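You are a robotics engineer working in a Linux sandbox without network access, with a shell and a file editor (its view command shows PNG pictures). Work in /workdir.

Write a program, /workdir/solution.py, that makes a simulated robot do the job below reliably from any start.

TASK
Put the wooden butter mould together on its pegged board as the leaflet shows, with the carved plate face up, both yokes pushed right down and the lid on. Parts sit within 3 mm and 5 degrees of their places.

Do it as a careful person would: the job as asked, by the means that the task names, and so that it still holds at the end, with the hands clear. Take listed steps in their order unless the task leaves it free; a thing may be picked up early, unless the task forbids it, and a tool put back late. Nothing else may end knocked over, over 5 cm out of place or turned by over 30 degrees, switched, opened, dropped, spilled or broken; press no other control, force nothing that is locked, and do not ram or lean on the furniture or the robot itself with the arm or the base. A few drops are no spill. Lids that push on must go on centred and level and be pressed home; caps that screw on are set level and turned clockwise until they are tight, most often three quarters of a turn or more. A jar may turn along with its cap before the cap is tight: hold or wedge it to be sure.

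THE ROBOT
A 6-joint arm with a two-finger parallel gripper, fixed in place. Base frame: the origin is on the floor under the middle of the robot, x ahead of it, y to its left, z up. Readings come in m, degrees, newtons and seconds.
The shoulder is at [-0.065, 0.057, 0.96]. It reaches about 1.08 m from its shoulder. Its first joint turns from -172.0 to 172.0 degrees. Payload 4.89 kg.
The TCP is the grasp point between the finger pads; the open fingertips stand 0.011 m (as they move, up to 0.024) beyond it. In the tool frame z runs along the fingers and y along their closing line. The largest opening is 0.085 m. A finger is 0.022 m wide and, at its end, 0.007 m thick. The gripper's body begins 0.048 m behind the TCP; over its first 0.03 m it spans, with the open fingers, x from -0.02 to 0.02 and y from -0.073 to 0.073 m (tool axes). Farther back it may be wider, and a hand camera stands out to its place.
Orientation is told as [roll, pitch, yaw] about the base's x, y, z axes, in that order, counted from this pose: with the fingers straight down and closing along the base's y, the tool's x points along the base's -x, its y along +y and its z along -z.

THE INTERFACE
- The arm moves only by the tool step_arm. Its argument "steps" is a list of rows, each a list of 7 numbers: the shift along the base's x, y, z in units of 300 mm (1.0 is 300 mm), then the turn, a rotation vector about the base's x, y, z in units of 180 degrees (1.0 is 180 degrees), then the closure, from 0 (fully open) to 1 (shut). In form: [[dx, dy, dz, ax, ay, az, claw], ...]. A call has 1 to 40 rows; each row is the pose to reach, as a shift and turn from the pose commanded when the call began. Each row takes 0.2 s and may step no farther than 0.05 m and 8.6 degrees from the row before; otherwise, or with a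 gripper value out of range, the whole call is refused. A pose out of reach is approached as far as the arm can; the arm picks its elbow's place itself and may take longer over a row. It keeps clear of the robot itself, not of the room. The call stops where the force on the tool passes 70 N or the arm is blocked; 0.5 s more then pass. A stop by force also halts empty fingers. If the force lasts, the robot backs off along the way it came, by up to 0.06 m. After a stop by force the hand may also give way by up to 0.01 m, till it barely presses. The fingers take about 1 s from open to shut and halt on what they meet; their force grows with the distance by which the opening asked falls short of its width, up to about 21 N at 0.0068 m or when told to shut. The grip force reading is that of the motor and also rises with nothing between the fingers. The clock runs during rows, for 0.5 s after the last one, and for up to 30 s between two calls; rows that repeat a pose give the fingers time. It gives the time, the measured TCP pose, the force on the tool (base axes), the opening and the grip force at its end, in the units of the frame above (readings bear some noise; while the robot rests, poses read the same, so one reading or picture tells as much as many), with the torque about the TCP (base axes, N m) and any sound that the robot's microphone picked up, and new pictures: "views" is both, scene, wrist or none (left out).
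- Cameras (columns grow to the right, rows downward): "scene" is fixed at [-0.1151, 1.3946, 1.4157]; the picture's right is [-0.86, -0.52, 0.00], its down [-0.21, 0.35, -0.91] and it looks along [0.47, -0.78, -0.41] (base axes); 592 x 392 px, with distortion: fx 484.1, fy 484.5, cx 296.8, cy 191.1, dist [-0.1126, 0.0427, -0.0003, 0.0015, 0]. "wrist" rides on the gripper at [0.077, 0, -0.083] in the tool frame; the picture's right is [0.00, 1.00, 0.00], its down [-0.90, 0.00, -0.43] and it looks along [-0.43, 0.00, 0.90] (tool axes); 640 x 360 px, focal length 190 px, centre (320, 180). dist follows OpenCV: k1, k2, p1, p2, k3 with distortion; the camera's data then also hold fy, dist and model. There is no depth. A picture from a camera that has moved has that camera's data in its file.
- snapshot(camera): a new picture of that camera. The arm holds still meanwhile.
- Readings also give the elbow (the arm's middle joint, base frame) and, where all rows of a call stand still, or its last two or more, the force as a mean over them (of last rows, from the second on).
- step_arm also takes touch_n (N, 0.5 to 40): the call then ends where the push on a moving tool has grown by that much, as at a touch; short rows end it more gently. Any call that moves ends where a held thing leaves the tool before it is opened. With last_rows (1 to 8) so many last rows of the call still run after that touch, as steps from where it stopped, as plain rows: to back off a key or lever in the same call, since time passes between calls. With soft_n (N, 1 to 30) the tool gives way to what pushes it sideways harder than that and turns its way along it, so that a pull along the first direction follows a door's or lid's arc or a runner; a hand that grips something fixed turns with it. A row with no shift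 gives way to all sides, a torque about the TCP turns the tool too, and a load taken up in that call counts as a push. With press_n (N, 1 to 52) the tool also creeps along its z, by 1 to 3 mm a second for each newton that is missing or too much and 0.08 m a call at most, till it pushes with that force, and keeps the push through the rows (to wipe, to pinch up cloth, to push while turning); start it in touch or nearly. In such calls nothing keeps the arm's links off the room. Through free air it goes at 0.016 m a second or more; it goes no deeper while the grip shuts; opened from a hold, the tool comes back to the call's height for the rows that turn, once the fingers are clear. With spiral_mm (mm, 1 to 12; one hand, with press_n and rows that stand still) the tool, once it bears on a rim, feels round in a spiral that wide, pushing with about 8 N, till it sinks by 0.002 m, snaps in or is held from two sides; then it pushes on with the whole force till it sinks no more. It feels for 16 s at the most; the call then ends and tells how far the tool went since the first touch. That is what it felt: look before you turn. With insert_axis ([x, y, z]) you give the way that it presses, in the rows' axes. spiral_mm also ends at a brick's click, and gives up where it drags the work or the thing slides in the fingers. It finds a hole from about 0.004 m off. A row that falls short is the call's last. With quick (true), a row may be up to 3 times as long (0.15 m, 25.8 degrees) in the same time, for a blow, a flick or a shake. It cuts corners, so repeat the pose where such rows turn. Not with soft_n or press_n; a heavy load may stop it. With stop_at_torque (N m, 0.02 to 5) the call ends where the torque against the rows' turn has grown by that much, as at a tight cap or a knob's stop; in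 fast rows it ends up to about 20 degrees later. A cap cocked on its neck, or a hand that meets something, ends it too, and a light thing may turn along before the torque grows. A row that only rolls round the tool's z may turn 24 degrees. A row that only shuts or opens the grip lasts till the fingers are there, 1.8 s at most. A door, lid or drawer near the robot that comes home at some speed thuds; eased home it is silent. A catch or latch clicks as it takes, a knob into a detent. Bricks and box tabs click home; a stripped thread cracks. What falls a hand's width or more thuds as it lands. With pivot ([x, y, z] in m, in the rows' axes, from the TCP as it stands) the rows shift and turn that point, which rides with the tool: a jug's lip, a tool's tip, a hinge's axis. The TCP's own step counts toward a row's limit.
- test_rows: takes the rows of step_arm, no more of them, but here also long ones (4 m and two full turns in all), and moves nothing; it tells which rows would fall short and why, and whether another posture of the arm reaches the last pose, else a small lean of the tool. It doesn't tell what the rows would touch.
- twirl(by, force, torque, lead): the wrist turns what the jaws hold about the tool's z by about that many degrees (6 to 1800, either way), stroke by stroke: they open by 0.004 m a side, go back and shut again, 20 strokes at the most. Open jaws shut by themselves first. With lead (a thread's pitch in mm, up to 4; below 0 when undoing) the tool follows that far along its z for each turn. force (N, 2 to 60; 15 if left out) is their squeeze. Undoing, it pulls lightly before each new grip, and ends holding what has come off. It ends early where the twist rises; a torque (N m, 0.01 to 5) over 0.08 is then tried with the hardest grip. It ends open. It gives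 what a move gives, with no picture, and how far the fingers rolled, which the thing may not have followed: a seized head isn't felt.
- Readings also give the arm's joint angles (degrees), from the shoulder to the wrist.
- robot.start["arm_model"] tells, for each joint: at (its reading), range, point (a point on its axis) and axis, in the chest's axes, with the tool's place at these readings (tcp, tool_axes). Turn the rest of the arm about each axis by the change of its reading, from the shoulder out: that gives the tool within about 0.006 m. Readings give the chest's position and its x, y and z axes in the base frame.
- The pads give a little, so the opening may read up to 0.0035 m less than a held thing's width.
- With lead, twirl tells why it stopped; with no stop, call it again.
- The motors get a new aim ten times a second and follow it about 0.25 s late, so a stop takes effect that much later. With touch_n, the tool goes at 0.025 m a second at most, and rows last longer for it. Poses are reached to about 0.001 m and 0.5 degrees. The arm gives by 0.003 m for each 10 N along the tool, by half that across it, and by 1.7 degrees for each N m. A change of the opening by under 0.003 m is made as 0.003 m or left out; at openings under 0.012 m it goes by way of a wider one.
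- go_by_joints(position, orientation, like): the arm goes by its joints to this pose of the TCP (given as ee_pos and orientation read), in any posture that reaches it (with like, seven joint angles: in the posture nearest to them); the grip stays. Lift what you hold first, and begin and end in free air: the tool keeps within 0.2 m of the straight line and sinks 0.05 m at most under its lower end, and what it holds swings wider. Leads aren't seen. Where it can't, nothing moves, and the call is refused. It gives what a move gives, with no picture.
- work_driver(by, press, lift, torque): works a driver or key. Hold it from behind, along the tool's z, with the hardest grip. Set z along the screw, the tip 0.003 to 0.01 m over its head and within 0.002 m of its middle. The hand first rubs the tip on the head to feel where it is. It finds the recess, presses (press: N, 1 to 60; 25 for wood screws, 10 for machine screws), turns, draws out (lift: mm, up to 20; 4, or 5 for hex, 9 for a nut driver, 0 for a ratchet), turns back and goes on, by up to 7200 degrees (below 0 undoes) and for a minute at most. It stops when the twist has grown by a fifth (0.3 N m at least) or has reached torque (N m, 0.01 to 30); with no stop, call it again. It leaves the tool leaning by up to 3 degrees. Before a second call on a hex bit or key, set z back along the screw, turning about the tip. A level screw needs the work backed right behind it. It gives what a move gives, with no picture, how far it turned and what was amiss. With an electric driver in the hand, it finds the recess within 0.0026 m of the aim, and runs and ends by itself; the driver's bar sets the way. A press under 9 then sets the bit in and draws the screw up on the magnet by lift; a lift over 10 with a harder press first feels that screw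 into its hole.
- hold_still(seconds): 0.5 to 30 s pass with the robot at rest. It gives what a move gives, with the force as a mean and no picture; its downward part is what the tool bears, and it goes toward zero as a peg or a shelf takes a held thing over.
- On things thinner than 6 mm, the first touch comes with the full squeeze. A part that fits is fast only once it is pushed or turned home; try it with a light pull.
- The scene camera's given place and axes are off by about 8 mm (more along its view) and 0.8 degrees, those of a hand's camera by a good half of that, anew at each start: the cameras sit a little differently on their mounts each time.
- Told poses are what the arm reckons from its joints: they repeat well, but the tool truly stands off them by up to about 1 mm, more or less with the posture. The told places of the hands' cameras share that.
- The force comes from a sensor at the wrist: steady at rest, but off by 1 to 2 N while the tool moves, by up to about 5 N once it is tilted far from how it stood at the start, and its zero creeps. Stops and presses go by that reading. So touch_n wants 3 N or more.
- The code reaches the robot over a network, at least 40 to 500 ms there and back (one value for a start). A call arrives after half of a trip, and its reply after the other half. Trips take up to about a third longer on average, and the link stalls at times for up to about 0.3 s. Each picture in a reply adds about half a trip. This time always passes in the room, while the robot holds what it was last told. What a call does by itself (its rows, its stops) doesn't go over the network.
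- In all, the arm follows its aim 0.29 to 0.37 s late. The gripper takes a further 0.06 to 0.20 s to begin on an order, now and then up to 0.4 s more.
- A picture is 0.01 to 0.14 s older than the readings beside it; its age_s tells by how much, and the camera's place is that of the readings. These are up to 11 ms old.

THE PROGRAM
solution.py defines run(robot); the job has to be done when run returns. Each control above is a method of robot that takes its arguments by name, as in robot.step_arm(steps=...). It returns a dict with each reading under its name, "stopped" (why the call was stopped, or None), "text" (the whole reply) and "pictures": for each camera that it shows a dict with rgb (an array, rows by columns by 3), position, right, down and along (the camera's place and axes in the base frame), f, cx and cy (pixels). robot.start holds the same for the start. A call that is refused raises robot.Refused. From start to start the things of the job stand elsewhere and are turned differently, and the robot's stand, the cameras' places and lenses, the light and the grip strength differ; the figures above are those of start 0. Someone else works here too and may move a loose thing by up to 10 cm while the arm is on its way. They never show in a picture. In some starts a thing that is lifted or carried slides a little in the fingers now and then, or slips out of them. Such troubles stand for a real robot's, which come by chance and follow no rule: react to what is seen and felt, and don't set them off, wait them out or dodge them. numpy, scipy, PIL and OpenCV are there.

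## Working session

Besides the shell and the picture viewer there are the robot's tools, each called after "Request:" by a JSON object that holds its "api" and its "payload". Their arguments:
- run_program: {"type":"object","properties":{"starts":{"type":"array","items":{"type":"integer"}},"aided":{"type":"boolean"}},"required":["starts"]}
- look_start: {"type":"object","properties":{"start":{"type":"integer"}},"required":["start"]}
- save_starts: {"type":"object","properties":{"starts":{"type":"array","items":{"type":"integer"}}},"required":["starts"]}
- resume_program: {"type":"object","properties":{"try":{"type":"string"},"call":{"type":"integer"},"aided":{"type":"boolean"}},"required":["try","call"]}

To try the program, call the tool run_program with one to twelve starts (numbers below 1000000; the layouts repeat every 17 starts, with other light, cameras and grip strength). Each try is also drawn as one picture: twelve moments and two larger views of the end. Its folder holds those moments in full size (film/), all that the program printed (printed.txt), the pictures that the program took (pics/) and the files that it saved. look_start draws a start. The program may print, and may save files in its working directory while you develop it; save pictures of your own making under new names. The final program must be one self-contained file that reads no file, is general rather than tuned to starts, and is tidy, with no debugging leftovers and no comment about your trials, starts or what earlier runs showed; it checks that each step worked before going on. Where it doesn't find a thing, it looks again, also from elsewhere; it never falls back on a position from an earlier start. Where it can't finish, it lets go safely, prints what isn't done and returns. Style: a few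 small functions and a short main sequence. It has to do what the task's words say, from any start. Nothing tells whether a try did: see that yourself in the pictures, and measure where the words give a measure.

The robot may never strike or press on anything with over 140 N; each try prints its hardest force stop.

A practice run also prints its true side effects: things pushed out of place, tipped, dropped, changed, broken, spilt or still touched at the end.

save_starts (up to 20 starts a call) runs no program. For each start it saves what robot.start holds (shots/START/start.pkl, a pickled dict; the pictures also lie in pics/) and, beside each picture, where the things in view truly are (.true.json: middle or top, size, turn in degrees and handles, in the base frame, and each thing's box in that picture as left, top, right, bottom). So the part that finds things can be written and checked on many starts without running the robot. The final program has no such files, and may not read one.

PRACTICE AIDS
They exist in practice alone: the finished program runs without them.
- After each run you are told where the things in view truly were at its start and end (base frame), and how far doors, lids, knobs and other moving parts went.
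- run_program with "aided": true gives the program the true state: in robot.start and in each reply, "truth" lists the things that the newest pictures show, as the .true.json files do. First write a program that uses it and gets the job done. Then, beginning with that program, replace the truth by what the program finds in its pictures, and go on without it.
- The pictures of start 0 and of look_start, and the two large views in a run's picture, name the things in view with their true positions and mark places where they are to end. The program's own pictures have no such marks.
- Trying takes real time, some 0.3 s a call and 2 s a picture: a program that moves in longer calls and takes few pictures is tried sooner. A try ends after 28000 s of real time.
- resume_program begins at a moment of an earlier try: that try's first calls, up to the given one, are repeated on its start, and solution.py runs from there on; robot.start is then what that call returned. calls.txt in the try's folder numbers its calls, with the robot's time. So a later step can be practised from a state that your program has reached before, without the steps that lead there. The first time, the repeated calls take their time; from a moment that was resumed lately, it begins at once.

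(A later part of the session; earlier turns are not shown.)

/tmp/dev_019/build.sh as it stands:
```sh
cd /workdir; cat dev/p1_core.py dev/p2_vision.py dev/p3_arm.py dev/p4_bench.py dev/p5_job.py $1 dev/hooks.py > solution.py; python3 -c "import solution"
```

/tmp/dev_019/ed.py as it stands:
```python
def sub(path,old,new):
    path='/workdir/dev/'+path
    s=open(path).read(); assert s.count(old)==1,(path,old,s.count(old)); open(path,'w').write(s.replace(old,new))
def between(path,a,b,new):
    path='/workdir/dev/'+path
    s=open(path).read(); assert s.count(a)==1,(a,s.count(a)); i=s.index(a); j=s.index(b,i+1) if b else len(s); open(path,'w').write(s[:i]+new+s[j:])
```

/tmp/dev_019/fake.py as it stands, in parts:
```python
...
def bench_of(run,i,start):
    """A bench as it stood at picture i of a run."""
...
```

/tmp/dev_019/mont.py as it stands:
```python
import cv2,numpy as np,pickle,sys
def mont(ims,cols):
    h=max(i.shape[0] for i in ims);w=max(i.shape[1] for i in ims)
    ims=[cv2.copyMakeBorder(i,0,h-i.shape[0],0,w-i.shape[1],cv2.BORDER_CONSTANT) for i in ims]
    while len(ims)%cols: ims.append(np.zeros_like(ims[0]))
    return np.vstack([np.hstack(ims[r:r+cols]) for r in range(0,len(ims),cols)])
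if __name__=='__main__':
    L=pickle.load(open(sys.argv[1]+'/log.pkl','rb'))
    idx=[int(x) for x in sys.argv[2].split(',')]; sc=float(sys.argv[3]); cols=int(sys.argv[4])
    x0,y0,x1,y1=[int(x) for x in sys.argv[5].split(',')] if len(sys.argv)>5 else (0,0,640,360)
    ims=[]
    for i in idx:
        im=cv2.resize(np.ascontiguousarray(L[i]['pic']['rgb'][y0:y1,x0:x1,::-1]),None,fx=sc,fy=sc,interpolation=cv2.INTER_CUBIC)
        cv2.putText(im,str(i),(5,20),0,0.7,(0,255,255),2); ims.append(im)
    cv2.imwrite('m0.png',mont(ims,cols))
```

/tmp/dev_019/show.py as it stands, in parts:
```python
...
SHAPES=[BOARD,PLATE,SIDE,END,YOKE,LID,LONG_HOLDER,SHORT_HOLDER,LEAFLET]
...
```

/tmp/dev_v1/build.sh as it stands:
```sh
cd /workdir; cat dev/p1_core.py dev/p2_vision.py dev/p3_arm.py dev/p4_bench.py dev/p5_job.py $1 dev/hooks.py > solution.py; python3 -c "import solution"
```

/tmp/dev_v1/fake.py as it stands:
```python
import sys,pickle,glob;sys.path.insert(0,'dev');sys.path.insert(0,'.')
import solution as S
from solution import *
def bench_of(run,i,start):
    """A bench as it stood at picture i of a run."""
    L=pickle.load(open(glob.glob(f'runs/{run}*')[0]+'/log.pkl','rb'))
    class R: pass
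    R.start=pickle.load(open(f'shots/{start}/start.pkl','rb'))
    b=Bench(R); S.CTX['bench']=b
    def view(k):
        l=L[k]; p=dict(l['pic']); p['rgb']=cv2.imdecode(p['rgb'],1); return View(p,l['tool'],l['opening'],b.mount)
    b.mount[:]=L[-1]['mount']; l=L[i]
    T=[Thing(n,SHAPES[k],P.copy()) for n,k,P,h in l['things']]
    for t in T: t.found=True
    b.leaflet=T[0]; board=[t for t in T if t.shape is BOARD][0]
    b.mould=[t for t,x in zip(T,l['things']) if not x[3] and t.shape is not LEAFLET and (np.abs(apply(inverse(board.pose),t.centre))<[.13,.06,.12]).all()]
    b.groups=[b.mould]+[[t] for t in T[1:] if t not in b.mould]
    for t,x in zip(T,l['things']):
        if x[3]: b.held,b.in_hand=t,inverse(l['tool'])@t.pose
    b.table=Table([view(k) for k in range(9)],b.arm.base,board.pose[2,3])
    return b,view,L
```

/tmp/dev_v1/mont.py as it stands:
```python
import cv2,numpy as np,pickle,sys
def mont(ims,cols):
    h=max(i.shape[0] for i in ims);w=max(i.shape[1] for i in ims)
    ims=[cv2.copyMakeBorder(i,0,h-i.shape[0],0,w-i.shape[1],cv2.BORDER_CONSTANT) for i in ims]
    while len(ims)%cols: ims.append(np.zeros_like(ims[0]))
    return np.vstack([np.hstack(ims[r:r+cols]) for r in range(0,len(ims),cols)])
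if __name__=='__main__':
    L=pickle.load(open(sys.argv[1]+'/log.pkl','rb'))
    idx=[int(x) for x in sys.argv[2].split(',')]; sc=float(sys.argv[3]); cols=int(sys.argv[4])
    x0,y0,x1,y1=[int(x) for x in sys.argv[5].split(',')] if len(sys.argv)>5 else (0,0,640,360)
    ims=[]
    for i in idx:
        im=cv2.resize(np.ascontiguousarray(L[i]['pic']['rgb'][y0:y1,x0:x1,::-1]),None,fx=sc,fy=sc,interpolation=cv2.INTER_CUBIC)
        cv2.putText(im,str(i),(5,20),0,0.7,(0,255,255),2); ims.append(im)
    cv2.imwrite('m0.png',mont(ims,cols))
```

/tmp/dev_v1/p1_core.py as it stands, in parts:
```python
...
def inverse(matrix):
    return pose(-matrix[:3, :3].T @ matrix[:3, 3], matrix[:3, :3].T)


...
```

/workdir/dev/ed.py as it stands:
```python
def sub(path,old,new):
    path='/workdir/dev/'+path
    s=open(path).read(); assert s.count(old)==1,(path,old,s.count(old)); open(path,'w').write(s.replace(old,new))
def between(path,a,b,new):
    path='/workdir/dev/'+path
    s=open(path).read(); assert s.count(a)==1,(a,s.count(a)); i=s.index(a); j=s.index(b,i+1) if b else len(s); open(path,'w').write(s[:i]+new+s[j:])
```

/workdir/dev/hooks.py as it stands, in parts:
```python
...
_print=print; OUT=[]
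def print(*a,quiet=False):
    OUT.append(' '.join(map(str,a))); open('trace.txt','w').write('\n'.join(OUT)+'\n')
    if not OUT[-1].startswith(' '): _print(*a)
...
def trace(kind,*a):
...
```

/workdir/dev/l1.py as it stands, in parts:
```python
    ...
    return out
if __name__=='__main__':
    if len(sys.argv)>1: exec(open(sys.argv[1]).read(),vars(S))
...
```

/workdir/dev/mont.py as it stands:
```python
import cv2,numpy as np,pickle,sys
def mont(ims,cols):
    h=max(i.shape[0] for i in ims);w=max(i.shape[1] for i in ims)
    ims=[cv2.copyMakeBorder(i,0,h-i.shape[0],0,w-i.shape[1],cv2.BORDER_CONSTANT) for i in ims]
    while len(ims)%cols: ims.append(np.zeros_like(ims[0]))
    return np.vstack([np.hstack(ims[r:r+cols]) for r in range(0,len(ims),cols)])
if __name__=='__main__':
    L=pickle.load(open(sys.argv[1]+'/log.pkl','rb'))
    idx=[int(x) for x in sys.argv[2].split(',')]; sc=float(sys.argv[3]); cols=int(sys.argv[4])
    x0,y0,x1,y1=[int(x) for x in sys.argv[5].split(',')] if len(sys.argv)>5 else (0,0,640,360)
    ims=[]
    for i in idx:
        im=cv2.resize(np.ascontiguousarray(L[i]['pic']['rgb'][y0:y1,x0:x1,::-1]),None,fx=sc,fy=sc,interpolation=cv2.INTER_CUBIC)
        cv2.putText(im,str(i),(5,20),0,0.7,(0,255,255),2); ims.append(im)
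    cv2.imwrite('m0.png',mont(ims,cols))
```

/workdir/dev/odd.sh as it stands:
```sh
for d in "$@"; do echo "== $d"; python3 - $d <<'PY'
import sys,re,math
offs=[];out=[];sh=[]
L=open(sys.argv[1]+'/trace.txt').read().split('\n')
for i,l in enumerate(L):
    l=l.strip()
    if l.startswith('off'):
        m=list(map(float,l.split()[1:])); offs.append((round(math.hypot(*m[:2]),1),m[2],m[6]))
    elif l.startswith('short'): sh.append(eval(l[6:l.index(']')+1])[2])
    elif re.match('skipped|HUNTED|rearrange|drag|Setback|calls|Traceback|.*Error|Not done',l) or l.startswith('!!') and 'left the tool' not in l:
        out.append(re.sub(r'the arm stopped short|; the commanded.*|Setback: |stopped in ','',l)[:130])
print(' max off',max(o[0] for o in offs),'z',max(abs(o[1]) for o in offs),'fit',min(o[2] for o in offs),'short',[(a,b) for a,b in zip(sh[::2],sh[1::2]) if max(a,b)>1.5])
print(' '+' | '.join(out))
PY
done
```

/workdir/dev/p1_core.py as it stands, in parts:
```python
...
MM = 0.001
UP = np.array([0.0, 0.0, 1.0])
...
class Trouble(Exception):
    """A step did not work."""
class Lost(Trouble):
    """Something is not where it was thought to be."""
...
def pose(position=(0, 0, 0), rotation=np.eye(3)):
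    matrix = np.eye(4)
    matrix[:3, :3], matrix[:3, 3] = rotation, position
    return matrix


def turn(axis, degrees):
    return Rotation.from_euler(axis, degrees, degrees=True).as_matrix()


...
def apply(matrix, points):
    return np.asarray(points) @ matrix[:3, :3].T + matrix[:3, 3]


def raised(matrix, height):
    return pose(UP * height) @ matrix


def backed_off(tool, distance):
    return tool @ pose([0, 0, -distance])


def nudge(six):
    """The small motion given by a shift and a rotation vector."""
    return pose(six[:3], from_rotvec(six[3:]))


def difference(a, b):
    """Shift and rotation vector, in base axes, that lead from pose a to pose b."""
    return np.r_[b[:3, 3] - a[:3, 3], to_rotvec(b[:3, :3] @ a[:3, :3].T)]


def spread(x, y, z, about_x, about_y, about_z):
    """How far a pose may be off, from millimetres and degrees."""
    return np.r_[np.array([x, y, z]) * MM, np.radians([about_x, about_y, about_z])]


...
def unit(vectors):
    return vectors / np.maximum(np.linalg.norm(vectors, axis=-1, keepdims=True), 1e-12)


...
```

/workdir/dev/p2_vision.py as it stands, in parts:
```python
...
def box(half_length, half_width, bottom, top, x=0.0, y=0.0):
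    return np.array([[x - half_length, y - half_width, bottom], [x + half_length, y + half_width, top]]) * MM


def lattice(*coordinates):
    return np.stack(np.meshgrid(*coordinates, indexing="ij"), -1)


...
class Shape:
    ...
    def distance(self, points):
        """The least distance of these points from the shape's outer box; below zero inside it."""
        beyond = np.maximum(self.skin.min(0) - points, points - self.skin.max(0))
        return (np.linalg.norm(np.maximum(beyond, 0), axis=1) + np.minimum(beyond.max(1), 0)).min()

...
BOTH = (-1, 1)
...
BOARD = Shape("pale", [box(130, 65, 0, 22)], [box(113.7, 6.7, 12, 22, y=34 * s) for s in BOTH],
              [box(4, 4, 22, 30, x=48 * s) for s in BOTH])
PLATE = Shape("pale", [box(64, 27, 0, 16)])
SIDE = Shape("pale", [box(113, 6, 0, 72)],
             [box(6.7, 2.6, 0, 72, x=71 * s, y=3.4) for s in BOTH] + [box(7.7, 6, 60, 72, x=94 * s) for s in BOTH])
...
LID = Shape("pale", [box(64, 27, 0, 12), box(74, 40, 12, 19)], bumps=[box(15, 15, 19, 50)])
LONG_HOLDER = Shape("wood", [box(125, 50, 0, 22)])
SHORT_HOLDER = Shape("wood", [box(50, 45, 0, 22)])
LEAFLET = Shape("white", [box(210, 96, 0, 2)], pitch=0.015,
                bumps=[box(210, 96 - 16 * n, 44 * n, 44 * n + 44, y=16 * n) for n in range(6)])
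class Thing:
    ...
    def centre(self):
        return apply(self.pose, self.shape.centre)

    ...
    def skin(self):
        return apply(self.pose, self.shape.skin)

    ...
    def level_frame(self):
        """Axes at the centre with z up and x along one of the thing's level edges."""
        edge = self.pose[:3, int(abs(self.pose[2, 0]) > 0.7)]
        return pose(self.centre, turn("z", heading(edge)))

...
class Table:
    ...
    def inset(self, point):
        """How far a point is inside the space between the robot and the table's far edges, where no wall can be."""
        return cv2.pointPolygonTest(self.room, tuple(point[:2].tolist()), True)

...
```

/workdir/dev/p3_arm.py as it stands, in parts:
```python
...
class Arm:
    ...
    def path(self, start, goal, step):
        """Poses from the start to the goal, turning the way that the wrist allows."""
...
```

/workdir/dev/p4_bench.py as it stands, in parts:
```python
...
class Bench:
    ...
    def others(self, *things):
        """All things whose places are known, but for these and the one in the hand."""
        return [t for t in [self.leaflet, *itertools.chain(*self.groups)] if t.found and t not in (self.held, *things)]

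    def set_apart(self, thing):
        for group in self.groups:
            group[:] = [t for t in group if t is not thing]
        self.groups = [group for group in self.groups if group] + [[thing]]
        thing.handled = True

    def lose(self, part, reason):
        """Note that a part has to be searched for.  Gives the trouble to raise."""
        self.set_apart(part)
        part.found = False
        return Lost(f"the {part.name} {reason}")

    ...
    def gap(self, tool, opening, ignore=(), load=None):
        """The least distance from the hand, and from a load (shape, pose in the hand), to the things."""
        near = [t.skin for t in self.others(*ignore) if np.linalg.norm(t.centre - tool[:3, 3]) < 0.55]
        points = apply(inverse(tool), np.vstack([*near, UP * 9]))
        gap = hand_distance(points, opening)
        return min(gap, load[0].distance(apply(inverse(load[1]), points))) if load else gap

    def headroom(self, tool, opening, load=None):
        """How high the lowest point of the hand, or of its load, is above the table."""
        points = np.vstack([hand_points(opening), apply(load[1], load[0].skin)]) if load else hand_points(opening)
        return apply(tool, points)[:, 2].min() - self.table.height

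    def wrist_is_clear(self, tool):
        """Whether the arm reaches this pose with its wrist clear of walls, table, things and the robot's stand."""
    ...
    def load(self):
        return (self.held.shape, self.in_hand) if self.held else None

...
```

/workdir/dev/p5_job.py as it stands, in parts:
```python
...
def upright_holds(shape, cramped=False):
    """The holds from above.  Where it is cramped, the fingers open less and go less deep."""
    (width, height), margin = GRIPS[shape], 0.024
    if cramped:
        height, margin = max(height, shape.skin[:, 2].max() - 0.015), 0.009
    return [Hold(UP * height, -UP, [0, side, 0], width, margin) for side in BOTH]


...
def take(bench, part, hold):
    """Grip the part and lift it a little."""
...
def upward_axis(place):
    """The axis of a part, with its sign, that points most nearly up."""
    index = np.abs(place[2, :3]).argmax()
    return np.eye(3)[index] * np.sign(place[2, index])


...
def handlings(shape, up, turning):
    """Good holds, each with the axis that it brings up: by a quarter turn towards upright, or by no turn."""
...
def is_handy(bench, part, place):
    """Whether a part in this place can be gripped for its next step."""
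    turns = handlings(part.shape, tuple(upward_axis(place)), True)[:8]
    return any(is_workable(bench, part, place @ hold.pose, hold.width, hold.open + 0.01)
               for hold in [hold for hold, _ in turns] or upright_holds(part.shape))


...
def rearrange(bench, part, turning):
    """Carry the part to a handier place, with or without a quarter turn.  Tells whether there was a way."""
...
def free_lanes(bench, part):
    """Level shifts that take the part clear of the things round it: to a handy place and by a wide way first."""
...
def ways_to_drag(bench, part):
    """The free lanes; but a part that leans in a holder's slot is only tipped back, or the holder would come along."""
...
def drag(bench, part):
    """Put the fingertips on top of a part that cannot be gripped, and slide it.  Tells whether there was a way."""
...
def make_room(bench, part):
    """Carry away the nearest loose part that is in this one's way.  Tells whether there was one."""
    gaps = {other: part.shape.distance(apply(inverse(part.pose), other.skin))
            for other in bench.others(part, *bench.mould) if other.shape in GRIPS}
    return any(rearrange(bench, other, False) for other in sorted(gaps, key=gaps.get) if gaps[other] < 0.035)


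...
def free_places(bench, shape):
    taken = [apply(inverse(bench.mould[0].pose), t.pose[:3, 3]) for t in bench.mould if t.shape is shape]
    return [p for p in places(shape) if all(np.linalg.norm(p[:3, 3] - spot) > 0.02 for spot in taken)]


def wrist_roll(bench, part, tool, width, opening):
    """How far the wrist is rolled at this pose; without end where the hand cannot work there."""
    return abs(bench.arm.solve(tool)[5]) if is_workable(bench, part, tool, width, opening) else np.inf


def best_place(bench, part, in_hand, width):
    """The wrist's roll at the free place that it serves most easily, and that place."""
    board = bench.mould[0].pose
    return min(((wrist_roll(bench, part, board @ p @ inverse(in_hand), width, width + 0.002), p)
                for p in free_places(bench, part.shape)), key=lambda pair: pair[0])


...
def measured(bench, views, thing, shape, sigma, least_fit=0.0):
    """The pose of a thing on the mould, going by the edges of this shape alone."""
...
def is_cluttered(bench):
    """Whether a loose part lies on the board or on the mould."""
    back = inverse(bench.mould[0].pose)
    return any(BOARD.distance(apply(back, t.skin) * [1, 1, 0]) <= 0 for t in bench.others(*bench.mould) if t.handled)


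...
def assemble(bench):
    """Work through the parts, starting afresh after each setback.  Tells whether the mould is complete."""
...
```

Request:
{"api": "resume_program", "payload": {"try": "035_start60", "call": 75, "aided": true}}

```text
start 60: the program ran to its end; ended at 152 s after 0 calls; force stops 0; side effects: none; picture: runs/037_start60/film.png
truly, at the start (base frame, m): mould board middle [0.565, 0.237, 0.755], turned 160.0 degrees; carved plate middle [0.647, -0.228, 0.748], turned 173.0 degrees; long mould side middle [0.693, 0.558, 0.786], turned -93.0 degrees; short mould end middle [0.802, 0.059, 0.781], turned -130.0 degrees; locking yoke middle [0.428, 0.486, 0.759], turned 27.0 degrees; long mould side middle [0.75, 0.555, 0.786], turned 87.0 degrees; short mould end middle [0.765, 0.014, 0.781], turned -130.0 degrees; locking yoke middle [0.589, 0.508, 0.759], turned 11.0 degrees; mould lid middle [0.602, 0.03, 0.765], turned -3.0 degrees
truly, at the end (base frame, m): mould board middle [0.565, 0.237, 0.755], turned 160.0 degrees; carved plate middle [0.564, 0.238, 0.77], turned 160.0 degrees; long mould side middle [0.693, 0.558, 0.786], turned -93.0 degrees; short mould end middle [0.802, 0.059, 0.781], turned -130.0 degrees; locking yoke middle [0.428, 0.486, 0.759], turned 27.0 degrees; long mould side middle [0.741, 0.556, 0.786], turned 87.0 degrees; short mould end middle [0.765, 0.014, 0.781], turned -130.0 degrees; locking yoke middle [0.589, 0.508, 0.759], turned 11.0 degrees; mould lid middle [0.602, 0.03, 0.765], turned -3.0 degrees; long draining holder middle [0.722, 0.556, 0.751], turned -93.0 degrees; butter mould leaflet middle [0.979, 0.362, 0.873], turned -82.0 degrees
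Traceback (most recent call last):
  File "solution.py", line 1676, in run
    try: _run(spy)
         ~~~~^^^^^
  File "solution.py", line 1708, in _run
    bench=restore(robot); arm=bench.arm
  File "solution.py", line 1694, in restore
    bench=Bench(robot); trace("bench",bench)
  File "solution.py", line 845, in __init__
    self.views = [View(robot.start["pictures"]["wrist"], self.arm.tool, self.arm.opening, self.mount)]
                       ~~~~~~~~~~~~~~~~~~~~~~~^^^^^^^^^
KeyError: 'wrist'

calls 0 pictures 0 robot time None cpu 0
```

Request:
{"api": "resume_program", "payload": {"try": "035_start60", "call": 77, "aided": true}}

```text
start 60: the program ran to its end; ended at 347 s after 85 calls; force stops 0; side effects: none; picture: runs/038_start60/film.png
truly, at the start (base frame, m): mould board middle [0.565, 0.237, 0.755], turned 160.0 degrees; carved plate middle [0.647, -0.228, 0.748], turned 173.0 degrees; long mould side middle [0.693, 0.558, 0.786], turned -93.0 degrees; short mould end middle [0.802, 0.059, 0.781], turned -130.0 degrees; locking yoke middle [0.428, 0.486, 0.759], turned 27.0 degrees; long mould side middle [0.75, 0.555, 0.786], turned 87.0 degrees; short mould end middle [0.765, 0.014, 0.781], turned -130.0 degrees; locking yoke middle [0.589, 0.508, 0.759], turned 11.0 degrees; mould lid middle [0.602, 0.03, 0.765], turned -3.0 degrees
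truly, at the end (base frame, m): mould board middle [0.565, 0.237, 0.755], turned 160.0 degrees; carved plate middle [0.565, 0.237, 0.77], turned 160.0 degrees; long mould side middle [0.576, 0.269, 0.788], turned 160.0 degrees; short mould end middle [0.802, 0.059, 0.781], turned -130.0 degrees; locking yoke middle [0.428, 0.486, 0.759], turned 27.0 degrees; long mould side middle [0.553, 0.205, 0.788], turned -20.0 degrees; short mould end middle [0.765, 0.014, 0.781], turned -130.0 degrees; locking yoke middle [0.589, 0.508, 0.759], turned 11.0 degrees; mould lid middle [0.602, 0.03, 0.765], turned -3.0 degrees; short draining holder middle [0.783, 0.036, 0.751], turned -130.0 degrees; long draining holder middle [0.722, 0.556, 0.751], turned -93.0 degrees; butter mould leaflet middle [0.979, 0.362, 0.873], turned -82.0 degrees
True
calls 85 pictures 26 robot time 346.9 cpu 16
```

```bash
cd /workdir && sh dev/odd.sh runs/038*; grep -n "upright" runs/038_start60/trace.txt | tr '\n' ' '
```

```text
== runs/038_start60
 max off 0.7 z 0.32 fit 0.87 short []
 HUNTED [9] long side 0.93 at [741.0, 557.0, 785.0] up [-0.0, -0.33, 0.94] off 1.7 | calls 85 pictures 26 robot time 346.9 cpu 16
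14:     upright True 46:     upright False 
```

```bash
cd /workdir && cat > /tmp/c.py <<'E'
global take_upright
real=take_upright
take_upright=lambda b,p,c: False if c else real(b,p,c)
side=min([t for t in bench.others() if t.shape is SIDE],key=lambda t:np.linalg.norm(t.centre[:2]-[.75,.555]))
ORDER=(PLATE,SIDE)
bench.lose(side,'')
print(assemble(bench))
E
python3 dev/resume.py 036_start60 23 /tmp/c.py
```

```text
call 72 held None [['board', 'plate'], ['long side', 'long side', 'holder'], ['end', 'end', 'holder'], ['lid'], ['yoke'], ['yoke']]
```

Request:
{"api": "resume_program", "payload": {"try": "035_start60", "call": 77, "aided": true}}

```text
start 60: the program ran to its end; ended at 1037 s after 401 calls; force stops 0; side effects: none; picture: runs/039_start60/film.png
truly, at the start (base frame, m): mould board middle [0.565, 0.237, 0.755], turned 160.0 degrees; carved plate middle [0.647, -0.228, 0.748], turned 173.0 degrees; long mould side middle [0.693, 0.558, 0.786], turned -93.0 degrees; short mould end middle [0.802, 0.059, 0.781], turned -130.0 degrees; locking yoke middle [0.428, 0.486, 0.759], turned 27.0 degrees; long mould side middle [0.75, 0.555, 0.786], turned 87.0 degrees; short mould end middle [0.765, 0.014, 0.781], turned -130.0 degrees; locking yoke middle [0.589, 0.508, 0.759], turned 11.0 degrees; mould lid middle [0.602, 0.03, 0.765], turned -3.0 degrees
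truly, at the end (base frame, m): mould board middle [0.565, 0.237, 0.755], turned 160.0 degrees; carved plate middle [0.564, 0.238, 0.77], turned 160.0 degrees; long mould side middle [0.716, 0.557, 0.786], turned -93.0 degrees; short mould end middle [0.802, 0.059, 0.781], turned -130.0 degrees; locking yoke middle [0.428, 0.486, 0.759], turned 27.0 degrees; long mould side middle [0.818, 0.55, 0.759], turned 87.0 degrees; short mould end middle [0.765, 0.014, 0.781], turned -130.0 degrees; locking yoke middle [0.589, 0.508, 0.759], turned 11.0 degrees; mould lid middle [0.602, 0.03, 0.765], turned -3.0 degrees; short draining holder middle [0.783, 0.036, 0.751], turned -130.0 degrees; long draining holder middle [0.745, 0.555, 0.751], turned -93.0 degrees; butter mould leaflet middle [0.979, 0.362, 0.873], turned -82.0 degrees
Setback: the arm stopped short (stopped in row 1: the held thing left the tool; the commanded pose is now the measured one).
Setback: the hand cannot get at the long side.
Setback: the hand cannot get at the long side.
Setback: the hand cannot get at the long side.
Setback: the hand cannot get at the long side.
Setback: the hand cannot get at the long side.
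Setback: the hand cannot get at the long side.
Setback: the hand cannot get at the long side.
Setback: the hand cannot get at the long side.
Setback: the hand cannot get at the long side.
Setback: the hand cannot get at the long side.
Setback: the hand cannot get at the long side.
Setback: the hand cannot get at the long side.
Setback: the hand cannot get at the long side.
Setback: the hand cannot get at the long side.
Setback: the hand cannot get at the long side.
Setback: the hand cannot get at the long side.
Setback: the hand cannot get at the long side.
Setback: the hand cannot get at the long side.
False
calls 401 pictures 165 robot time 1036.4 cpu 128
```

```bash
cd /workdir && sh dev/odd.sh runs/039*; grep -n "upright" runs/039_start60/trace.txt | tr '\n' ' '
```

```text
== runs/039_start60
 max off 0.8 z 0.22 fit 0.88 short []
 HUNTED [9] long side 0.93 at [741.0, 557.0, 785.0] up [-0.0, -0.33, 0.94] off 1.7 | drag long side [ 0.02 -0.   -0.  ] |  (row 1: the held thing left the tool | HUNTED [26] long side 0.92 at [818.0, 551.0, 758.0] up [-0.0, 0.93, -0.37] off 1.5 | the hand cannot get at the long side. | the hand cannot get at the long side. | the hand cannot get at the long side. | the hand cannot get at the long side. | the hand cannot get at the long side. | the hand cannot get at the long side. | the hand cannot get at the long side. | the hand cannot get at the long side. | the hand cannot get at the long side. | the hand cannot get at the long side. | the hand cannot get at the long side. | the hand cannot get at the long side. | the hand cannot get at the long side. | the hand cannot get at the long side. | the hand cannot get at the long side. | the hand cannot get at the long side. | the hand cannot get at the long side. | the hand cannot get at the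 long side. | calls 401 pictures 165 robot time 1036.4 cpu 128
21:     upright False 
```

```bash
cd /workdir && python3 dev/show.py 039 23,24,25,26 1.1 2 && cat > /tmp/d.py <<'E'
import sys,time;sys.path.insert(0,'dev')
from fake import *
L=pickle.load(open('runs/039_start60/log.pkl','rb'))
b,view,L=bench_of('036_start60',23,60%17)
l=L[30]
T=[Thing(n,SHAPES[k],P.copy()) for n,k,P,h in l['things']]
for t in T: t.found=True
b.leaflet=T[0]; b.mould=T[1:3]; b.groups=[b.mould]+[[t] for t in T[3:]]
p=[t for t in T if t.shape is SIDE and abs(t.pose[2,2])<.9][0]
S._print([ (t.name,np.round(t.centre,3)) for t in T])
S._print([round(t.shape.distance(apply(inverse(t.pose),p.skin))*1e3,1) for t in T])
S._print([round(p.shape.distance(apply(inverse(p.pose),t.skin))*1e3,1) for t in T])
W=ways_to_drag(b,p); S._print(len(W),np.round(W[:10],2))
E
sh dev/build.sh; python3 /tmp/d.py
```

```text
Traceback (most recent call last):
  File "/tmp/d.py", line 9, in <module>
    p=[t for t in T if t.shape is SIDE and abs(t.pose[2,2])<.9][0]
      ~~~~~~~~~~~~~~~~~~~~~~~~~~~~~~~~~~~~~~~~~~~~~~~~~~~~~~~~~^^^
IndexError: list index out of range
```

View /workdir/m0.png

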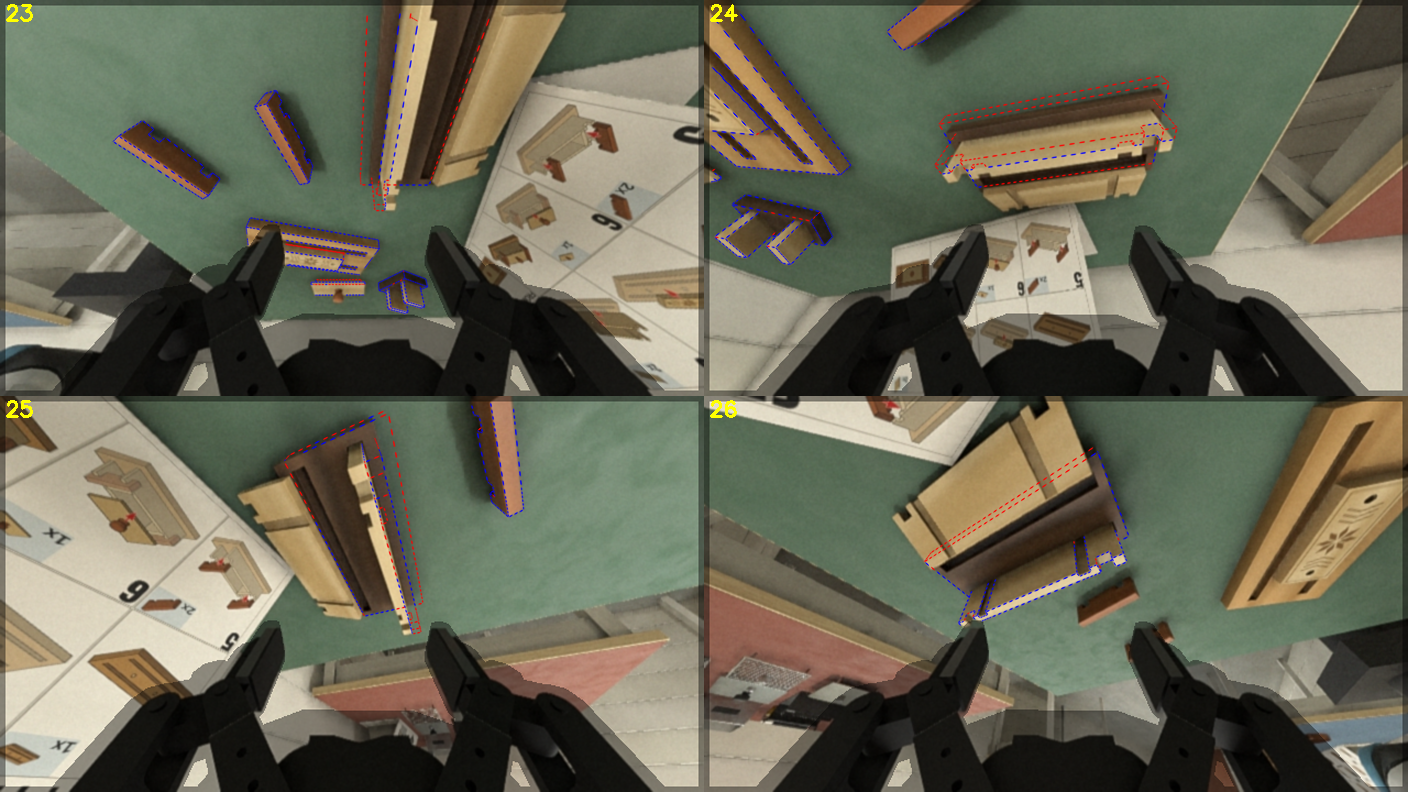

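```bash
cd /workdir && sed -i 's/l=L\[30\]/L=pickle.load(open("runs\/039_start60\/log.pkl","rb")); l=L[40]/' /tmp/d.py && cat >> /tmp/d.py <<'E'
for turning in (True,False):
    H=handlings(p.shape,tuple(upward_axis(p.pose)),turning); out=[]
    for h,up in H:
        tool=p.pose@h.pose; way=[backed_off(tool,d) for d in (0,.03,.06)]
        out.append((round(b.headroom(tool,h.width)*1e3),all(b.wrist_is_clear(q) for q in way[::2]),round(min(b.gap(q,h.open,[p]) for q in way)*1e3)))
    S._print(turning,len(H),out[:60:3])
E
python3 /tmp/d.py
```

```text
[('leaflet', array([0.969, 0.371, 0.74 ])), ('board', array([0.565, 0.238, 0.75 ])), ('plate', array([0.565, 0.238, 0.769])), ('long side', array([0.716, 0.558, 0.786])), ('holder', array([0.745, 0.556, 0.751])), ('end', array([0.802, 0.06 , 0.781])), ('end', array([0.765, 0.015, 0.781])), ('holder', array([0.784, 0.038, 0.751])), ('lid', array([0.602, 0.032, 0.75 ])), ('yoke', array([0.589, 0.508, 0.759])), ('yoke', array([0.428, 0.486, 0.759])), ('long side', array([0.818, 0.551, 0.759]))]
[np.float64(-1.4), np.float64(196.4), np.float64(243.3), np.float64(59.7), np.float64(0.1), np.float64(353.9), np.float64(400.9), np.float64(334.5), np.float64(384.8), np.float64(169.9), np.float64(317.3), np.float64(-0.0)]
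[np.float64(1.8), np.float64(196.5), np.float64(243.3), np.float64(59.8), np.float64(-0.4), np.float64(353.9), np.float64(400.9), np.float64(334.5), np.float64(384.8), np.float64(169.9), np.float64(317.3), np.float64(-0.0)]
0 []
True 60 [(2, False, 0), (2, False, 0), (2, False, 0), (1, False, 0), (1, True, 0), (1, False, 0), (1, False, 0), (1, True, 0), (1, True, 0), (1, False, 0), (1, False, 0), (1, True, 0), (1, True, 0), (2, False, 0), (2, False, 0), (2, False, 0), (2, False, 0), (1, True, 0), (1, False, 0), (1, True, 0)]
False 60 [(2, False, 0), (3, False, 0), (2, False, 0), (2, False, 0), (2, False, 0), (2, False, 0), (8, False, 0), (2, True, 0), (3, False, 0), (3, False, 0), (2, False, 0), (2, False, 0), (3, False, 0), (3, False, 0), (4, False, 0), (2, True, 0), (2, True, 0), (2, False, 0), (4, False, 0), (1, False, 0)]
```

```bash
cd /workdir && python3 - <<'E'
import sys; sys.path.insert(0,'dev')
from ed import *
between('p5_job.py','def free_lanes(bench, part):','def ways_to_drag(','''def free_lanes(bench, part):
    """Level shifts that push nothing else: first those to a handy place, then those that only end in the clear."""
    things = np.vstack([t.skin for t in bench.others(part)])
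    things = things[(things[:, 2] > part.skin[:, 2].min() + 2 * MM) & (np.abs(things - part.centre).max(1) < 0.35)]
    things, lanes = apply(inverse(part.pose), np.vstack([things, UP * 9])), []
    for length, angle in itertools.product((0.05, 0.09, 0.13, 0.18, 0.26), range(0, 360, 10)):
        lane = length * part.level_frame[:3, :3] @ turn("z", angle)[:, 0]
        gaps = [part.shape.distance(things - t * lane @ part.pose[:3, :3]) for t in np.linspace(0, 1, 13)]
        if min(gaps) > min(gaps[0], 3 * MM) - MM and bench.table.inset(part.centre + lane) > 0.12:
            lanes.append((gaps[-1] < 0.02, length - 10 * min(*gaps[2:], 0.01), lane))
    lanes = [(is_handy(bench, part, pose(lane) @ part.pose), crowded, lane)
             for crowded, _, lane in sorted(lanes, key=lambda entry: entry[:2])[:60]]
    return [lane for handy, crowded, lane in sorted(lanes, key=lambda entry: not entry[0]) if handy or not crowded]


''')
between('p5_job.py','def take_upright(','def measured(','''def take_upright(bench, parts):
    """Take one of these parts by the hold that suits its place best.  Tells whether there was a way."""
    for cramped in (False, True):
        options = [(wrist_roll(bench, part, part.pose @ hold.pose, hold.width, hold.open)
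                    + best_place(bench, part, inverse(hold.pose), hold.width)[0], part, hold)
                   for part in parts if part.pose[2, 2] > 0.6 for hold in upright_holds(part.shape, cramped)]
        options = [option for option in options if np.isfinite(option[0])]
        if options:
            trace("upright", cramped)
            take(bench, *min(options, key=lambda option: option[0])[1:])
            return True
    return False


def fetch(bench, shape):
    """Take up a part of this shape, or else make one ready to be taken up.  A part that has strayed comes first."""
    parts = [t for t in bench.others(*bench.mould) if t.shape is shape]
    if not parts:
        raise Lost("the next part is not in sight")
    first = [part for part in parts if part.handled] or parts
    if not (take_upright(bench, first)
            or any(rearrange(bench, p, True) or rearrange(bench, p, False) or make_room(bench, p) for p in first)
            or (not is_cluttered(bench) and take_upright(bench, parts))
            or any(drag(bench, part) for part in first)):
        raise Trouble(f"the hand cannot get at the {first[0].name}")


''')
E
sh dev/build.sh; python3 /tmp/d.py | sed -n '4,14p' | cut -c1-200; nproc; python3 - <<'E'
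import glob,os
d={}
for f in sorted(glob.glob('/workdir/runs/*/log.pkl')):
    r=f.split('/')[-2]; s=int(r.split('start')[1])
    if os.path.getsize(f)>15e6: d.setdefault(s%17,[]).append(r)
print({k:v[-2:] for k,v in sorted(d.items())})
E
ls shots | tr '\n' ' '
```

```text
1 [[-0.01 -0.26  0.  ]]
True 60 [(2, False, 0), (2, False, 0), (2, False, 0), (1, False, 0), (1, True, 0), (1, False, 0), (1, False, 0), (1, True, 0), (1, True, 0), (1, False, 0), (1, False, 0), (1, True, 0), (1, True, 0), (
False 60 [(2, False, 0), (3, False, 0), (2, False, 0), (2, False, 0), (2, False, 0), (2, False, 0), (8, False, 0), (2, True, 0), (3, False, 0), (3, False, 0), (2, False, 0), (2, False, 0), (3, False, 
2
{0: ['022_start0', '027_start51'], 1: ['028_start1', '032_start1'], 2: ['027_start53', '028_start2'], 3: ['028_start3', '031_start3'], 4: ['020_start4', '022_start4'], 5: ['028_start5', '034_start5'], 6: ['020_start6', '030_start6'], 7: ['022_start7', '023_start7'], 8: ['019_start42', '028_start8'], 9: ['036_start60', '039_start60'], 10: ['015_start27', '030_start10'], 11: ['015_start28', '030_start11'], 12: ['019_start29', '030_start12'], 13: ['019_start30', '030_start13'], 14: ['019_start31', '031_start14'], 15: ['027_start49', '031_start15'], 16: ['027_start50', '031_start16']}
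0 1 10 11 12 13 14 15 16 2 3 4 48 5 6 7 8 9 
```

```bash
cd /workdir && cat > dev/phys.py <<'E'
import sys,time,copy,os;sys.path.insert(0,'dev')
from fake import *
RUNS={0:'022_start0',1:'028_start1',2:'028_start2',3:'028_start3',4:'022_start4',5:'028_start5',6:'030_start6',7:'023_start7',8:'028_start8',9:'036_start60',10:'030_start10',11:'030_start11',12:'030_start12',13:'030_start13',14:'031_start14',15:'031_start15',16:'031_start16'}
S.print=lambda *a,**k:S.OUT.append(' '.join(map(str,a)))
PH={LONG_HOLDER:[box(125,50,0,10),box(125,21.5,0,22)]+[box(125,6.75,0,22,y=43.25*s) for s in BOTH]+[box(5,50,0,22,x=120*s) for s in BOTH],
    SHORT_HOLDER:[box(50,45,0,10),box(21.5,45,0,22)]+[box(6.75,45,0,22,x=43.25*s) for s in BOTH]+[box(50,5,0,22,y=40*s) for s in BOTH],
    BOARD:[box(130,65,0,12),box(130,27.3,0,22)]+[box(130,12.15,0,22,y=52.85*s) for s in BOTH]+[box(8,65,0,22,x=122*s) for s in BOTH]+[box(4,4,10,30,x=48*s) for s in BOTH],
    LID:[box(64,27,0,19),box(74,40,12,19),box(13,13,12,50)],
    LEAFLET:[box(210,96-4*n,0,11*n+3,y=4*n) for n in range(0,16)]}
def boxes(sh): return np.array(PH.get(sh,[sh.bounds]))
def edgepts(B,pitch=0.004):
    out=[]
    for lo,hi in B:
        g=lattice(*[np.linspace(a,b,int((b-a)/pitch)+2) for a,b in zip(lo,hi)]); out.append(g[((g==lo)|(g==hi)).sum(-1)>1])
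    return np.vstack(out)
def pen(P,B):
    d=np.concatenate([P[:,None]-B[:,0],B[:,1]-P[:,None]],2); m=d.min(2); i,j=np.nonzero(m>0)
    k=d[i,j].argmin(1); return i,m[i,j],np.vstack([-np.eye(3),np.eye(3)])[k]
def fall(b,part,v=np.zeros(3),w=np.zeros(3),T=0.8):
    sh=part.shape; c0=sh.main_box.mean(0); Bp=boxes(sh)-c0; P=edgepts(Bp); s=np.diff(sh.main_box,axis=0)[0]; I=((s**2).sum()-s**2)/12
    R=part.pose[:3,:3].copy(); x=apply(part.pose,c0); v=v.copy(); w=w.copy(); dt=0.00025
    O=[(t.pose,inverse(t.pose),boxes(t.shape),t.shape) for t in b.others(part)]; E=[apply(o[0],edgepts(o[2],0.008)) for o in O]
    still=0
    for n in range(int(T/dt)):
        W=P@R.T+x
        if n%12==0:
            act=[]; EP=[np.zeros((0,3))]
            for o,e in zip(O,E):
                if np.linalg.norm(o[0][:2,3]-x[:2])>0.42: continue
                i,_,_=pen(apply(o[1],W),o[2]+[[-.007],[.007]])
                if len(i): act.append((o,np.unique(i)))
                i,_,_=pen((e-x)@R,Bp+[[-.007],[.007]]); EP.append(e[np.unique(i)])
            EP=np.vstack(EP)
        i=np.flatnonzero(W[:,2]<b.table.height); C=[(W[i],b.table.height-W[i,2],np.tile(UP,(len(i),1)))]
        for o,idx in act:
            i,d,nn=pen(apply(o[1],W[idx]),o[2]); C.append((W[idx][i],d,nn@o[0][:3,:3].T))
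        if len(EP): i,d,nn=pen((EP-x)@R,Bp); C.append((EP[i],d,-nn@R.T))
        C=[(p,d,nn,np.full(len(d),1/len(d))) for p,d,nn in C if len(d)]
        F=-9.81*UP; M=np.zeros(3)
        if C:
            p,d,nn,wt=[np.concatenate(a) for a in zip(*C)]; wt=wt/len(C); r=p-x
            K=np.array([[0,-w[2],w[1]],[w[2],0,-w[0]],[-w[1],w[0],0]]); u=v+r@K.T; un=(u*nn).sum(1); N=np.maximum(4e5*np.minimum(d,.003)-450*un,0)*wt; ut=u-un[:,None]*nn
            sp=np.linalg.norm(ut,axis=1)+1e-9; f=N[:,None]*nn-(np.minimum(0.6*N/sp,900*wt))[:,None]*ut; F=F+f.sum(0); A=r.T@f; M=np.array([A[1,2]-A[2,1],A[2,0]-A[0,2],A[0,1]-A[1,0]])
        v=v+F*dt; w=w+R@((M@R)/I)*dt; x=x+v*dt; R=cv2.Rodrigues(w*dt)[0]@R
        still=still+1 if np.abs(v).max()<0.008 and np.abs(w).max()<0.15 else 0
        if still>160: break
    part.pose=pose(x-R@c0,Rotation.from_matrix(R).as_matrix())
BENCH={}
def fresh(k):
    if k not in BENCH:
        L=pickle.load(open(f'runs/{RUNS[k]}/log.pkl','rb')); i=next(i for i,l in enumerate(L) if len(l['things'])==12)
        b=bench_of(RUNS[k],i,k)[0]; BENCH[k]=(b,[[(t,t.pose.copy()) for t in g] for g in b.groups])
    b,G=BENCH[k]; b.groups=[[t for t,_ in g] for g in G]; b.mould=b.groups[0]; b.held=None; S.CTX['bench']=b
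    for t,P in sum(G,[]): t.pose,t.handled,t.found=P.copy(),False,True
    return b
def put(b,p):
    pl=free_places(b,p.shape)[0]; b.set_apart(p); b.groups.remove([p]); b.mould.append(p); p.pose=b.mould[0].pose@pl
def scene(seed):
    rng=np.random.default_rng(seed); b=fresh(seed%17); n=rng.integers(8)
    pick=lambda sh:rng.choice([t for t in b.others(*b.mould) if t.shape is sh])
    for sh in ORDER[:n]: put(b,pick(sh))
    p=pick(ORDER[n]); b.set_apart(p); goal=b.mould[0].pose@free_places(b,p.shape)[0]; u=rng.random(); v=np.zeros(3)
    if u<0.55: p.pose=raised(p.pose,rng.uniform(0.015,0.12)); kind='lift'; v=UP*rng.uniform(0,0.15)
    else:
        t=rng.random() if u<0.88 else 1; kind='way' if t<1 else 'over'; d=difference(p.pose,goal); d[5]=(d[5]+np.pi/2)%np.pi-np.pi/2 if t<1 else d[5]
        p.pose=pose(p.pose[:3,3]+t*d[:3],turn('z',np.degrees(t*d[5]))@p.pose[:3,:3]); p.pose[2,3]=b.table.height+0.115+0.02*(n>4); v=unit(d[:3])*0.2*(t<1)
    p.pose=p.pose@nudge(rng.normal(size=6)*spread(2,2,0,4,4,2)); fall(b,p,v+rng.normal(size=3)*0.02,rng.normal(size=3)*0.7,1.2)
    return b,p,kind
def solve(b,p):
    acts=[]; st={}
    def take(b,q,h): b.held=q; b.set_apart(q); b.in_hand=inverse(h.pose)
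    def set_down(b,place): acts.append(('T' if not np.allclose(upward_axis(place),upward_axis(b.held.pose)) else 'C')+('' if b.held is p else 'o')); b.held.pose=place; b.held=None
    class Dragged(Exception): pass
    def approach(b,q,h): raise Dragged(q,np.array(eval(S.OUT[-1][S.OUT[-1].index('['):].replace('[ ','[').replace(' ]',']').replace('. ','.0 ').strip('[] ').replace('   ',' ').replace('  ',' ').replace(' ',','))))
    S.take,S.set_down,S.approach=take,set_down,approach
    for _ in range(9):
        try: S.fetch(b,p.shape)
        except Dragged as e:
            q,l=e.args; acts.append(f'D{np.linalg.norm(l)*100:.0f}'); q.pose=pose(l+UP*0.001)@q.pose; fall(b,q); continue
        except Trouble: return False,acts
        if b.held is p: return True,acts
        if b.held: acts.append('twin'); q=b.held; b.held=None; put(b,q)
    return False,acts
if __name__=='__main__':
    seeds=range(*map(int,sys.argv[1].split(':'))) if ':' in sys.argv[1] else map(int,sys.argv[1].split(','))
    for s in seeds:
        t0=time.time(); b,p,kind=scene(s); P=p.pose.copy(); h=(p.centre[2]-b.table.height)*1e3; t1=time.time()
        near=sorted((round(p.shape.distance(apply(inverse(p.pose),t.skin))*1e3),t.name) for t in b.others(p))[:2]
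        ok,acts=solve(b,p)
        S._print(s,'OK' if ok else 'FAIL',p.name.replace(' ','_'),kind,'h',round(h),'up',np.round(P[2,:3],2).tolist(),near,'-'.join(acts),f'{t1-t0:.0f}+{time.time()-t1:.0f}s',flush=True)
E
export OMP_NUM_THREADS=1; timeout 500 python3 dev/phys.py 0:12
```

```text
0 OK yoke lift h 19 up [0.0, -0.0, 1.0] [(50, 'board'), (71, 'long side')]  0+0s
1 OK end lift h 20 up [0.0, -0.88, -0.47] [(0, 'end'), (0, 'holder')] C-T 1+2s
2 OK yoke way h 7 up [0.0, -1.0, 0.0] [(110, 'holder'), (187, 'board')] T-T 0+2s
3 OK yoke way h 91 up [0.0, 1.0, -0.0] [(0, 'long side'), (0, 'long side')] T-T 1+1s
4 OK yoke over h 7 up [-0.0, -1.0, -0.0] [(5, 'board'), (22, 'long side')] twin-D5-T-T 1+7s
5 OK yoke lift h 7 up [0.0, -1.0, -0.0] [(44, 'holder'), (159, 'yoke')] T-T 0+0s
6 OK end lift h 28 up [0.0, 1.0, 0.01] [(0, 'board'), (0, 'holder')] C-T 1+3sTraceback (most recent call last):
  File "/workdir/dev/phys.py", line 87, in <module>
    t0=time.time(); b,p,kind=scene(s); P=p.pose.copy(); h=(p.centre[2]-b.table.height)*1e3; t1=time.time()
                             ~~~~~^^^
  File "/workdir/dev/phys.py", line 61, in scene
    for sh in ORDER[:n]: put(b,pick(sh))
                               ~~~~^^^^
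  File "/workdir/dev/phys.py", line 60, in <lambda>
    pick=lambda sh:rng.choice([t for t in b.others(*b.mould) if t.shape is sh])
                   ~~~~~~~~~~^^^^^^^^^^^^^^^^^^^^^^^^^^^^^^^^^^^^^^^^^^^^^^^^^^
  File "numpy/random/_generator.pyx", line 869, in numpy.random._generator.Generator.choice
ValueError: a cannot be empty unless no samples are taken
```

```bash
cd /workdir && export OMP_NUM_THREADS=1; python3 - <<'E'
import sys;sys.path.insert(0,'dev')
from phys import *
for k in range(17):
    try:
        b=fresh(k); g=[len(g) for g in b.groups]
        if sorted(g)!=[1,1,1,1,1,3,3] or g[0]!=1: S._print(k,[[t.name for t in g] for g in b.groups])
    except Exception as e: S._print(k,repr(e))
E
ls -d runs/*start7 runs/*start24 runs/*start41
```

```text
7 [['board', 'plate', 'long side', 'long side', 'end', 'end'], ['holder'], ['holder'], ['lid'], ['yoke'], ['yoke']]
runs/006_start7
runs/015_start24
runs/016_start24
runs/017_start24
runs/018_start24
runs/022_start7
runs/023_start7ls: cannot access 'runs/*start41': No such file or directory
```

```bash
cd /workdir && export OMP_NUM_THREADS=1; sed -i "s/7:'023_start7'/7:'022_start7'/" dev/phys.py; timeout 560 python3 dev/phys.py 0:150 > /tmp/a1.txt 2>&1 & timeout 560 python3 dev/phys.py 1000:1150 > /tmp/a2.txt 2>&1; wait; cat /tmp/a1.txt /tmp/a2.txt | awk '{print $2}' | sort | uniq -c; grep -h -v " OK " /tmp/a1.txt /tmp/a2.txt | head -40
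```

```text
      5 FAIL
    295 OK
48 FAIL long_side way h 27 up [-0.01, -0.8, 0.6] [(0, 'board'), (0, 'yoke')] Co-Co-twin 0+3s
97 FAIL long_side lift h 46 up [-0.03, -0.76, 0.65] [(-4, 'holder'), (0, 'long side')]  0+2s
1000 FAIL long_side way h 29 up [-0.0, 0.74, 0.68] [(0, 'board'), (0, 'yoke')] Co 1+6s
1050 FAIL long_side lift h 20 up [-0.03, 0.95, -0.3] [(0, 'holder'), (17, 'leaflet')] D5-D5-D5-D5-D5-D5-D5-D5-D5 1+40s
1101 FAIL long_side lift h 20 up [-0.03, 0.95, -0.3] [(0, 'holder'), (17, 'leaflet')] twin-D5-D5-D5-D5-D5-D5 1+36s
```

```bash
cd /workdir && cat /tmp/a1.txt /tmp/a2.txt | awk '{a=$(NF-1); if (a ~ /\]$/) a="direct"; gsub(/[0-9]+/,"",a); print $3, a}' | sort | uniq -c | awk '{printf "%s:%s:%s  ", $2,$3,$1}'; echo; grep -h "D[0-9]" /tmp/a1.txt /tmp/a2.txt | cut -c1-150 | head -30
cat > /tmp/e.py <<'E'
import sys;sys.path.insert(0,'dev')
from phys import *
from mont import mont
def pic(b,p):
    im=np.full((330,440,3),255,np.uint8); c=p.centre
    R=p.level_frame[:3,:3]
    for t in sorted(b.others(),key=lambda t:t is p):
        P=(apply(t.pose,edgepts(boxes(t.shape),0.002))-[c[0],c[1],b.table.height])@R; col=(0,0,255) if t is p else (160,160,160) if t.shape is LEAFLET else (150,80,0)
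        for x,y,z in P:
            if abs(y)<.125: cv2.circle(im,(int(220+x*900),int(115-y*900)),0,col)
            if abs(x)<.13 and z<.1: cv2.circle(im,(int(220+y*900),int(325-z*900)),0,col)
    return im
ims=[]
for s in map(int,sys.argv[1].split(',')):
    b,p,_=scene(s); ims.append(pic(b,p)); cv2.putText(ims[-1],str(s),(5,20),0,.6,(0,0,0),1); solve(b,p); ims.append(pic(b,p))
cv2.imwrite('m0.png',mont(ims,4))
E
OMP_NUM_THREADS=1 python3 /tmp/e.py 48,97,1000,1050
```

```text
end:C-T:28  end:D-Co-C-T:1  end:D-T:1  end:T:37  end:direct:18  lid:D-T-T:2  lid:T-T:4  lid:direct:36  long_side:C:3  long_side:Co:1  long_side:Co-Co-twin:1  long_side:Co-D-T-T:1  long_side:D-Co-twin-T-T:1  long_side:D-D-D-D-D-D-D-D-D:1  long_side:D-T-T:1  long_side:D-twin-D-D-D-D-T-T:1  long_side:T-T:22  long_side:direct:28  long_side:twin-D-D-D-D-D-D:1  long_side:twin-D-T-T:1  plate:C:2  plate:Co-D:1  plate:D:3  plate:direct:26  yoke:C-T-T:2  yoke:D-T-T:1  yoke:T-T:41  yoke:direct:34  yoke:twin-D-T-T:1  
4 OK yoke over h 7 up [-0.0, -1.0, -0.0] [(5, 'board'), (22, 'long side')] twin-D5-T-T 1+7s
9 OK end way h 70 up [1.0, 0.0, 0.0] [(0, 'plate'), (2, 'long side')] D13-T 1+5s
14 OK long_side lift h 34 up [-0.0, 0.95, 0.32] [(-3, 'holder'), (0, 'yoke')] Co-D2-T-T 1+7s
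37 OK long_side way h 57 up [0.0, -0.33, 0.94] [(0, 'holder'), (0, 'long side')] D5-Co-twin-T-T 0+10s
45 OK lid way h 36 up [-0.0, 0.75, -0.66] [(26, 'board'), (43, 'yoke')] D5-T-T 2+8s
60 OK long_side lift h 19 up [0.02, 0.94, -0.33] [(0, 'holder'), (7, 'leaflet')] twin-D26-T-T 1+5s
94 OK plate way h 8 up [-0.0, 0.0, 1.0] [(0, 'board'), (17, 'lid')] Co-D5 0+5s
105 OK long_side over h 44 up [-0.0, -1.0, 0.0] [(0, 'plate'), (7, 'long side')] D5-T-T 0+4s
1007 OK plate way h 8 up [-0.0, -0.0, 1.0] [(4, 'board'), (37, 'holder')] D5 0+4s
1046 OK plate way h 17 up [-0.0, 0.36, 0.93] [(0, 'lid'), (10, 'board')] D18 0+4s
1050 FAIL long_side lift h 20 up [-0.03, 0.95, -0.3] [(0, 'holder'), (17, 'leaflet')] D5-D5-D5-D5-D5-D5-D5-D5-D5 1+40s
1065 OK lid way h 36 up [-0.0, 0.75, -0.66] [(43, 'board'), (58, 'yoke')] D5-T-T 1+6s
1095 OK plate lift h 8 up [0.0, 0.0, 1.0] [(111, 'leaflet'), (142, 'holder')] D13 0+3s
1100 OK end way h 33 up [-0.22, 0.68, 0.7] [(-1, 'holder'), (0, 'board')] D26-Co-C-T 0+7s
1101 FAIL long_side lift h 20 up [-0.03, 0.95, -0.3] [(0, 'holder'), (17, 'leaflet')] twin-D5-D5-D5-D5-D5-D5 1+36s
1127 OK long_side way h 56 up [-0.0, -0.51, 0.86] [(0, 'holder'), (0, 'long side')] D9-twin-D13-D5-D5-D9-T-T 1+23s
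1140 OK yoke lift h 7 up [-0.0, -1.0, -0.0] [(0, 'holder'), (37, 'leaflet')] D5-T-T 0+5s
```

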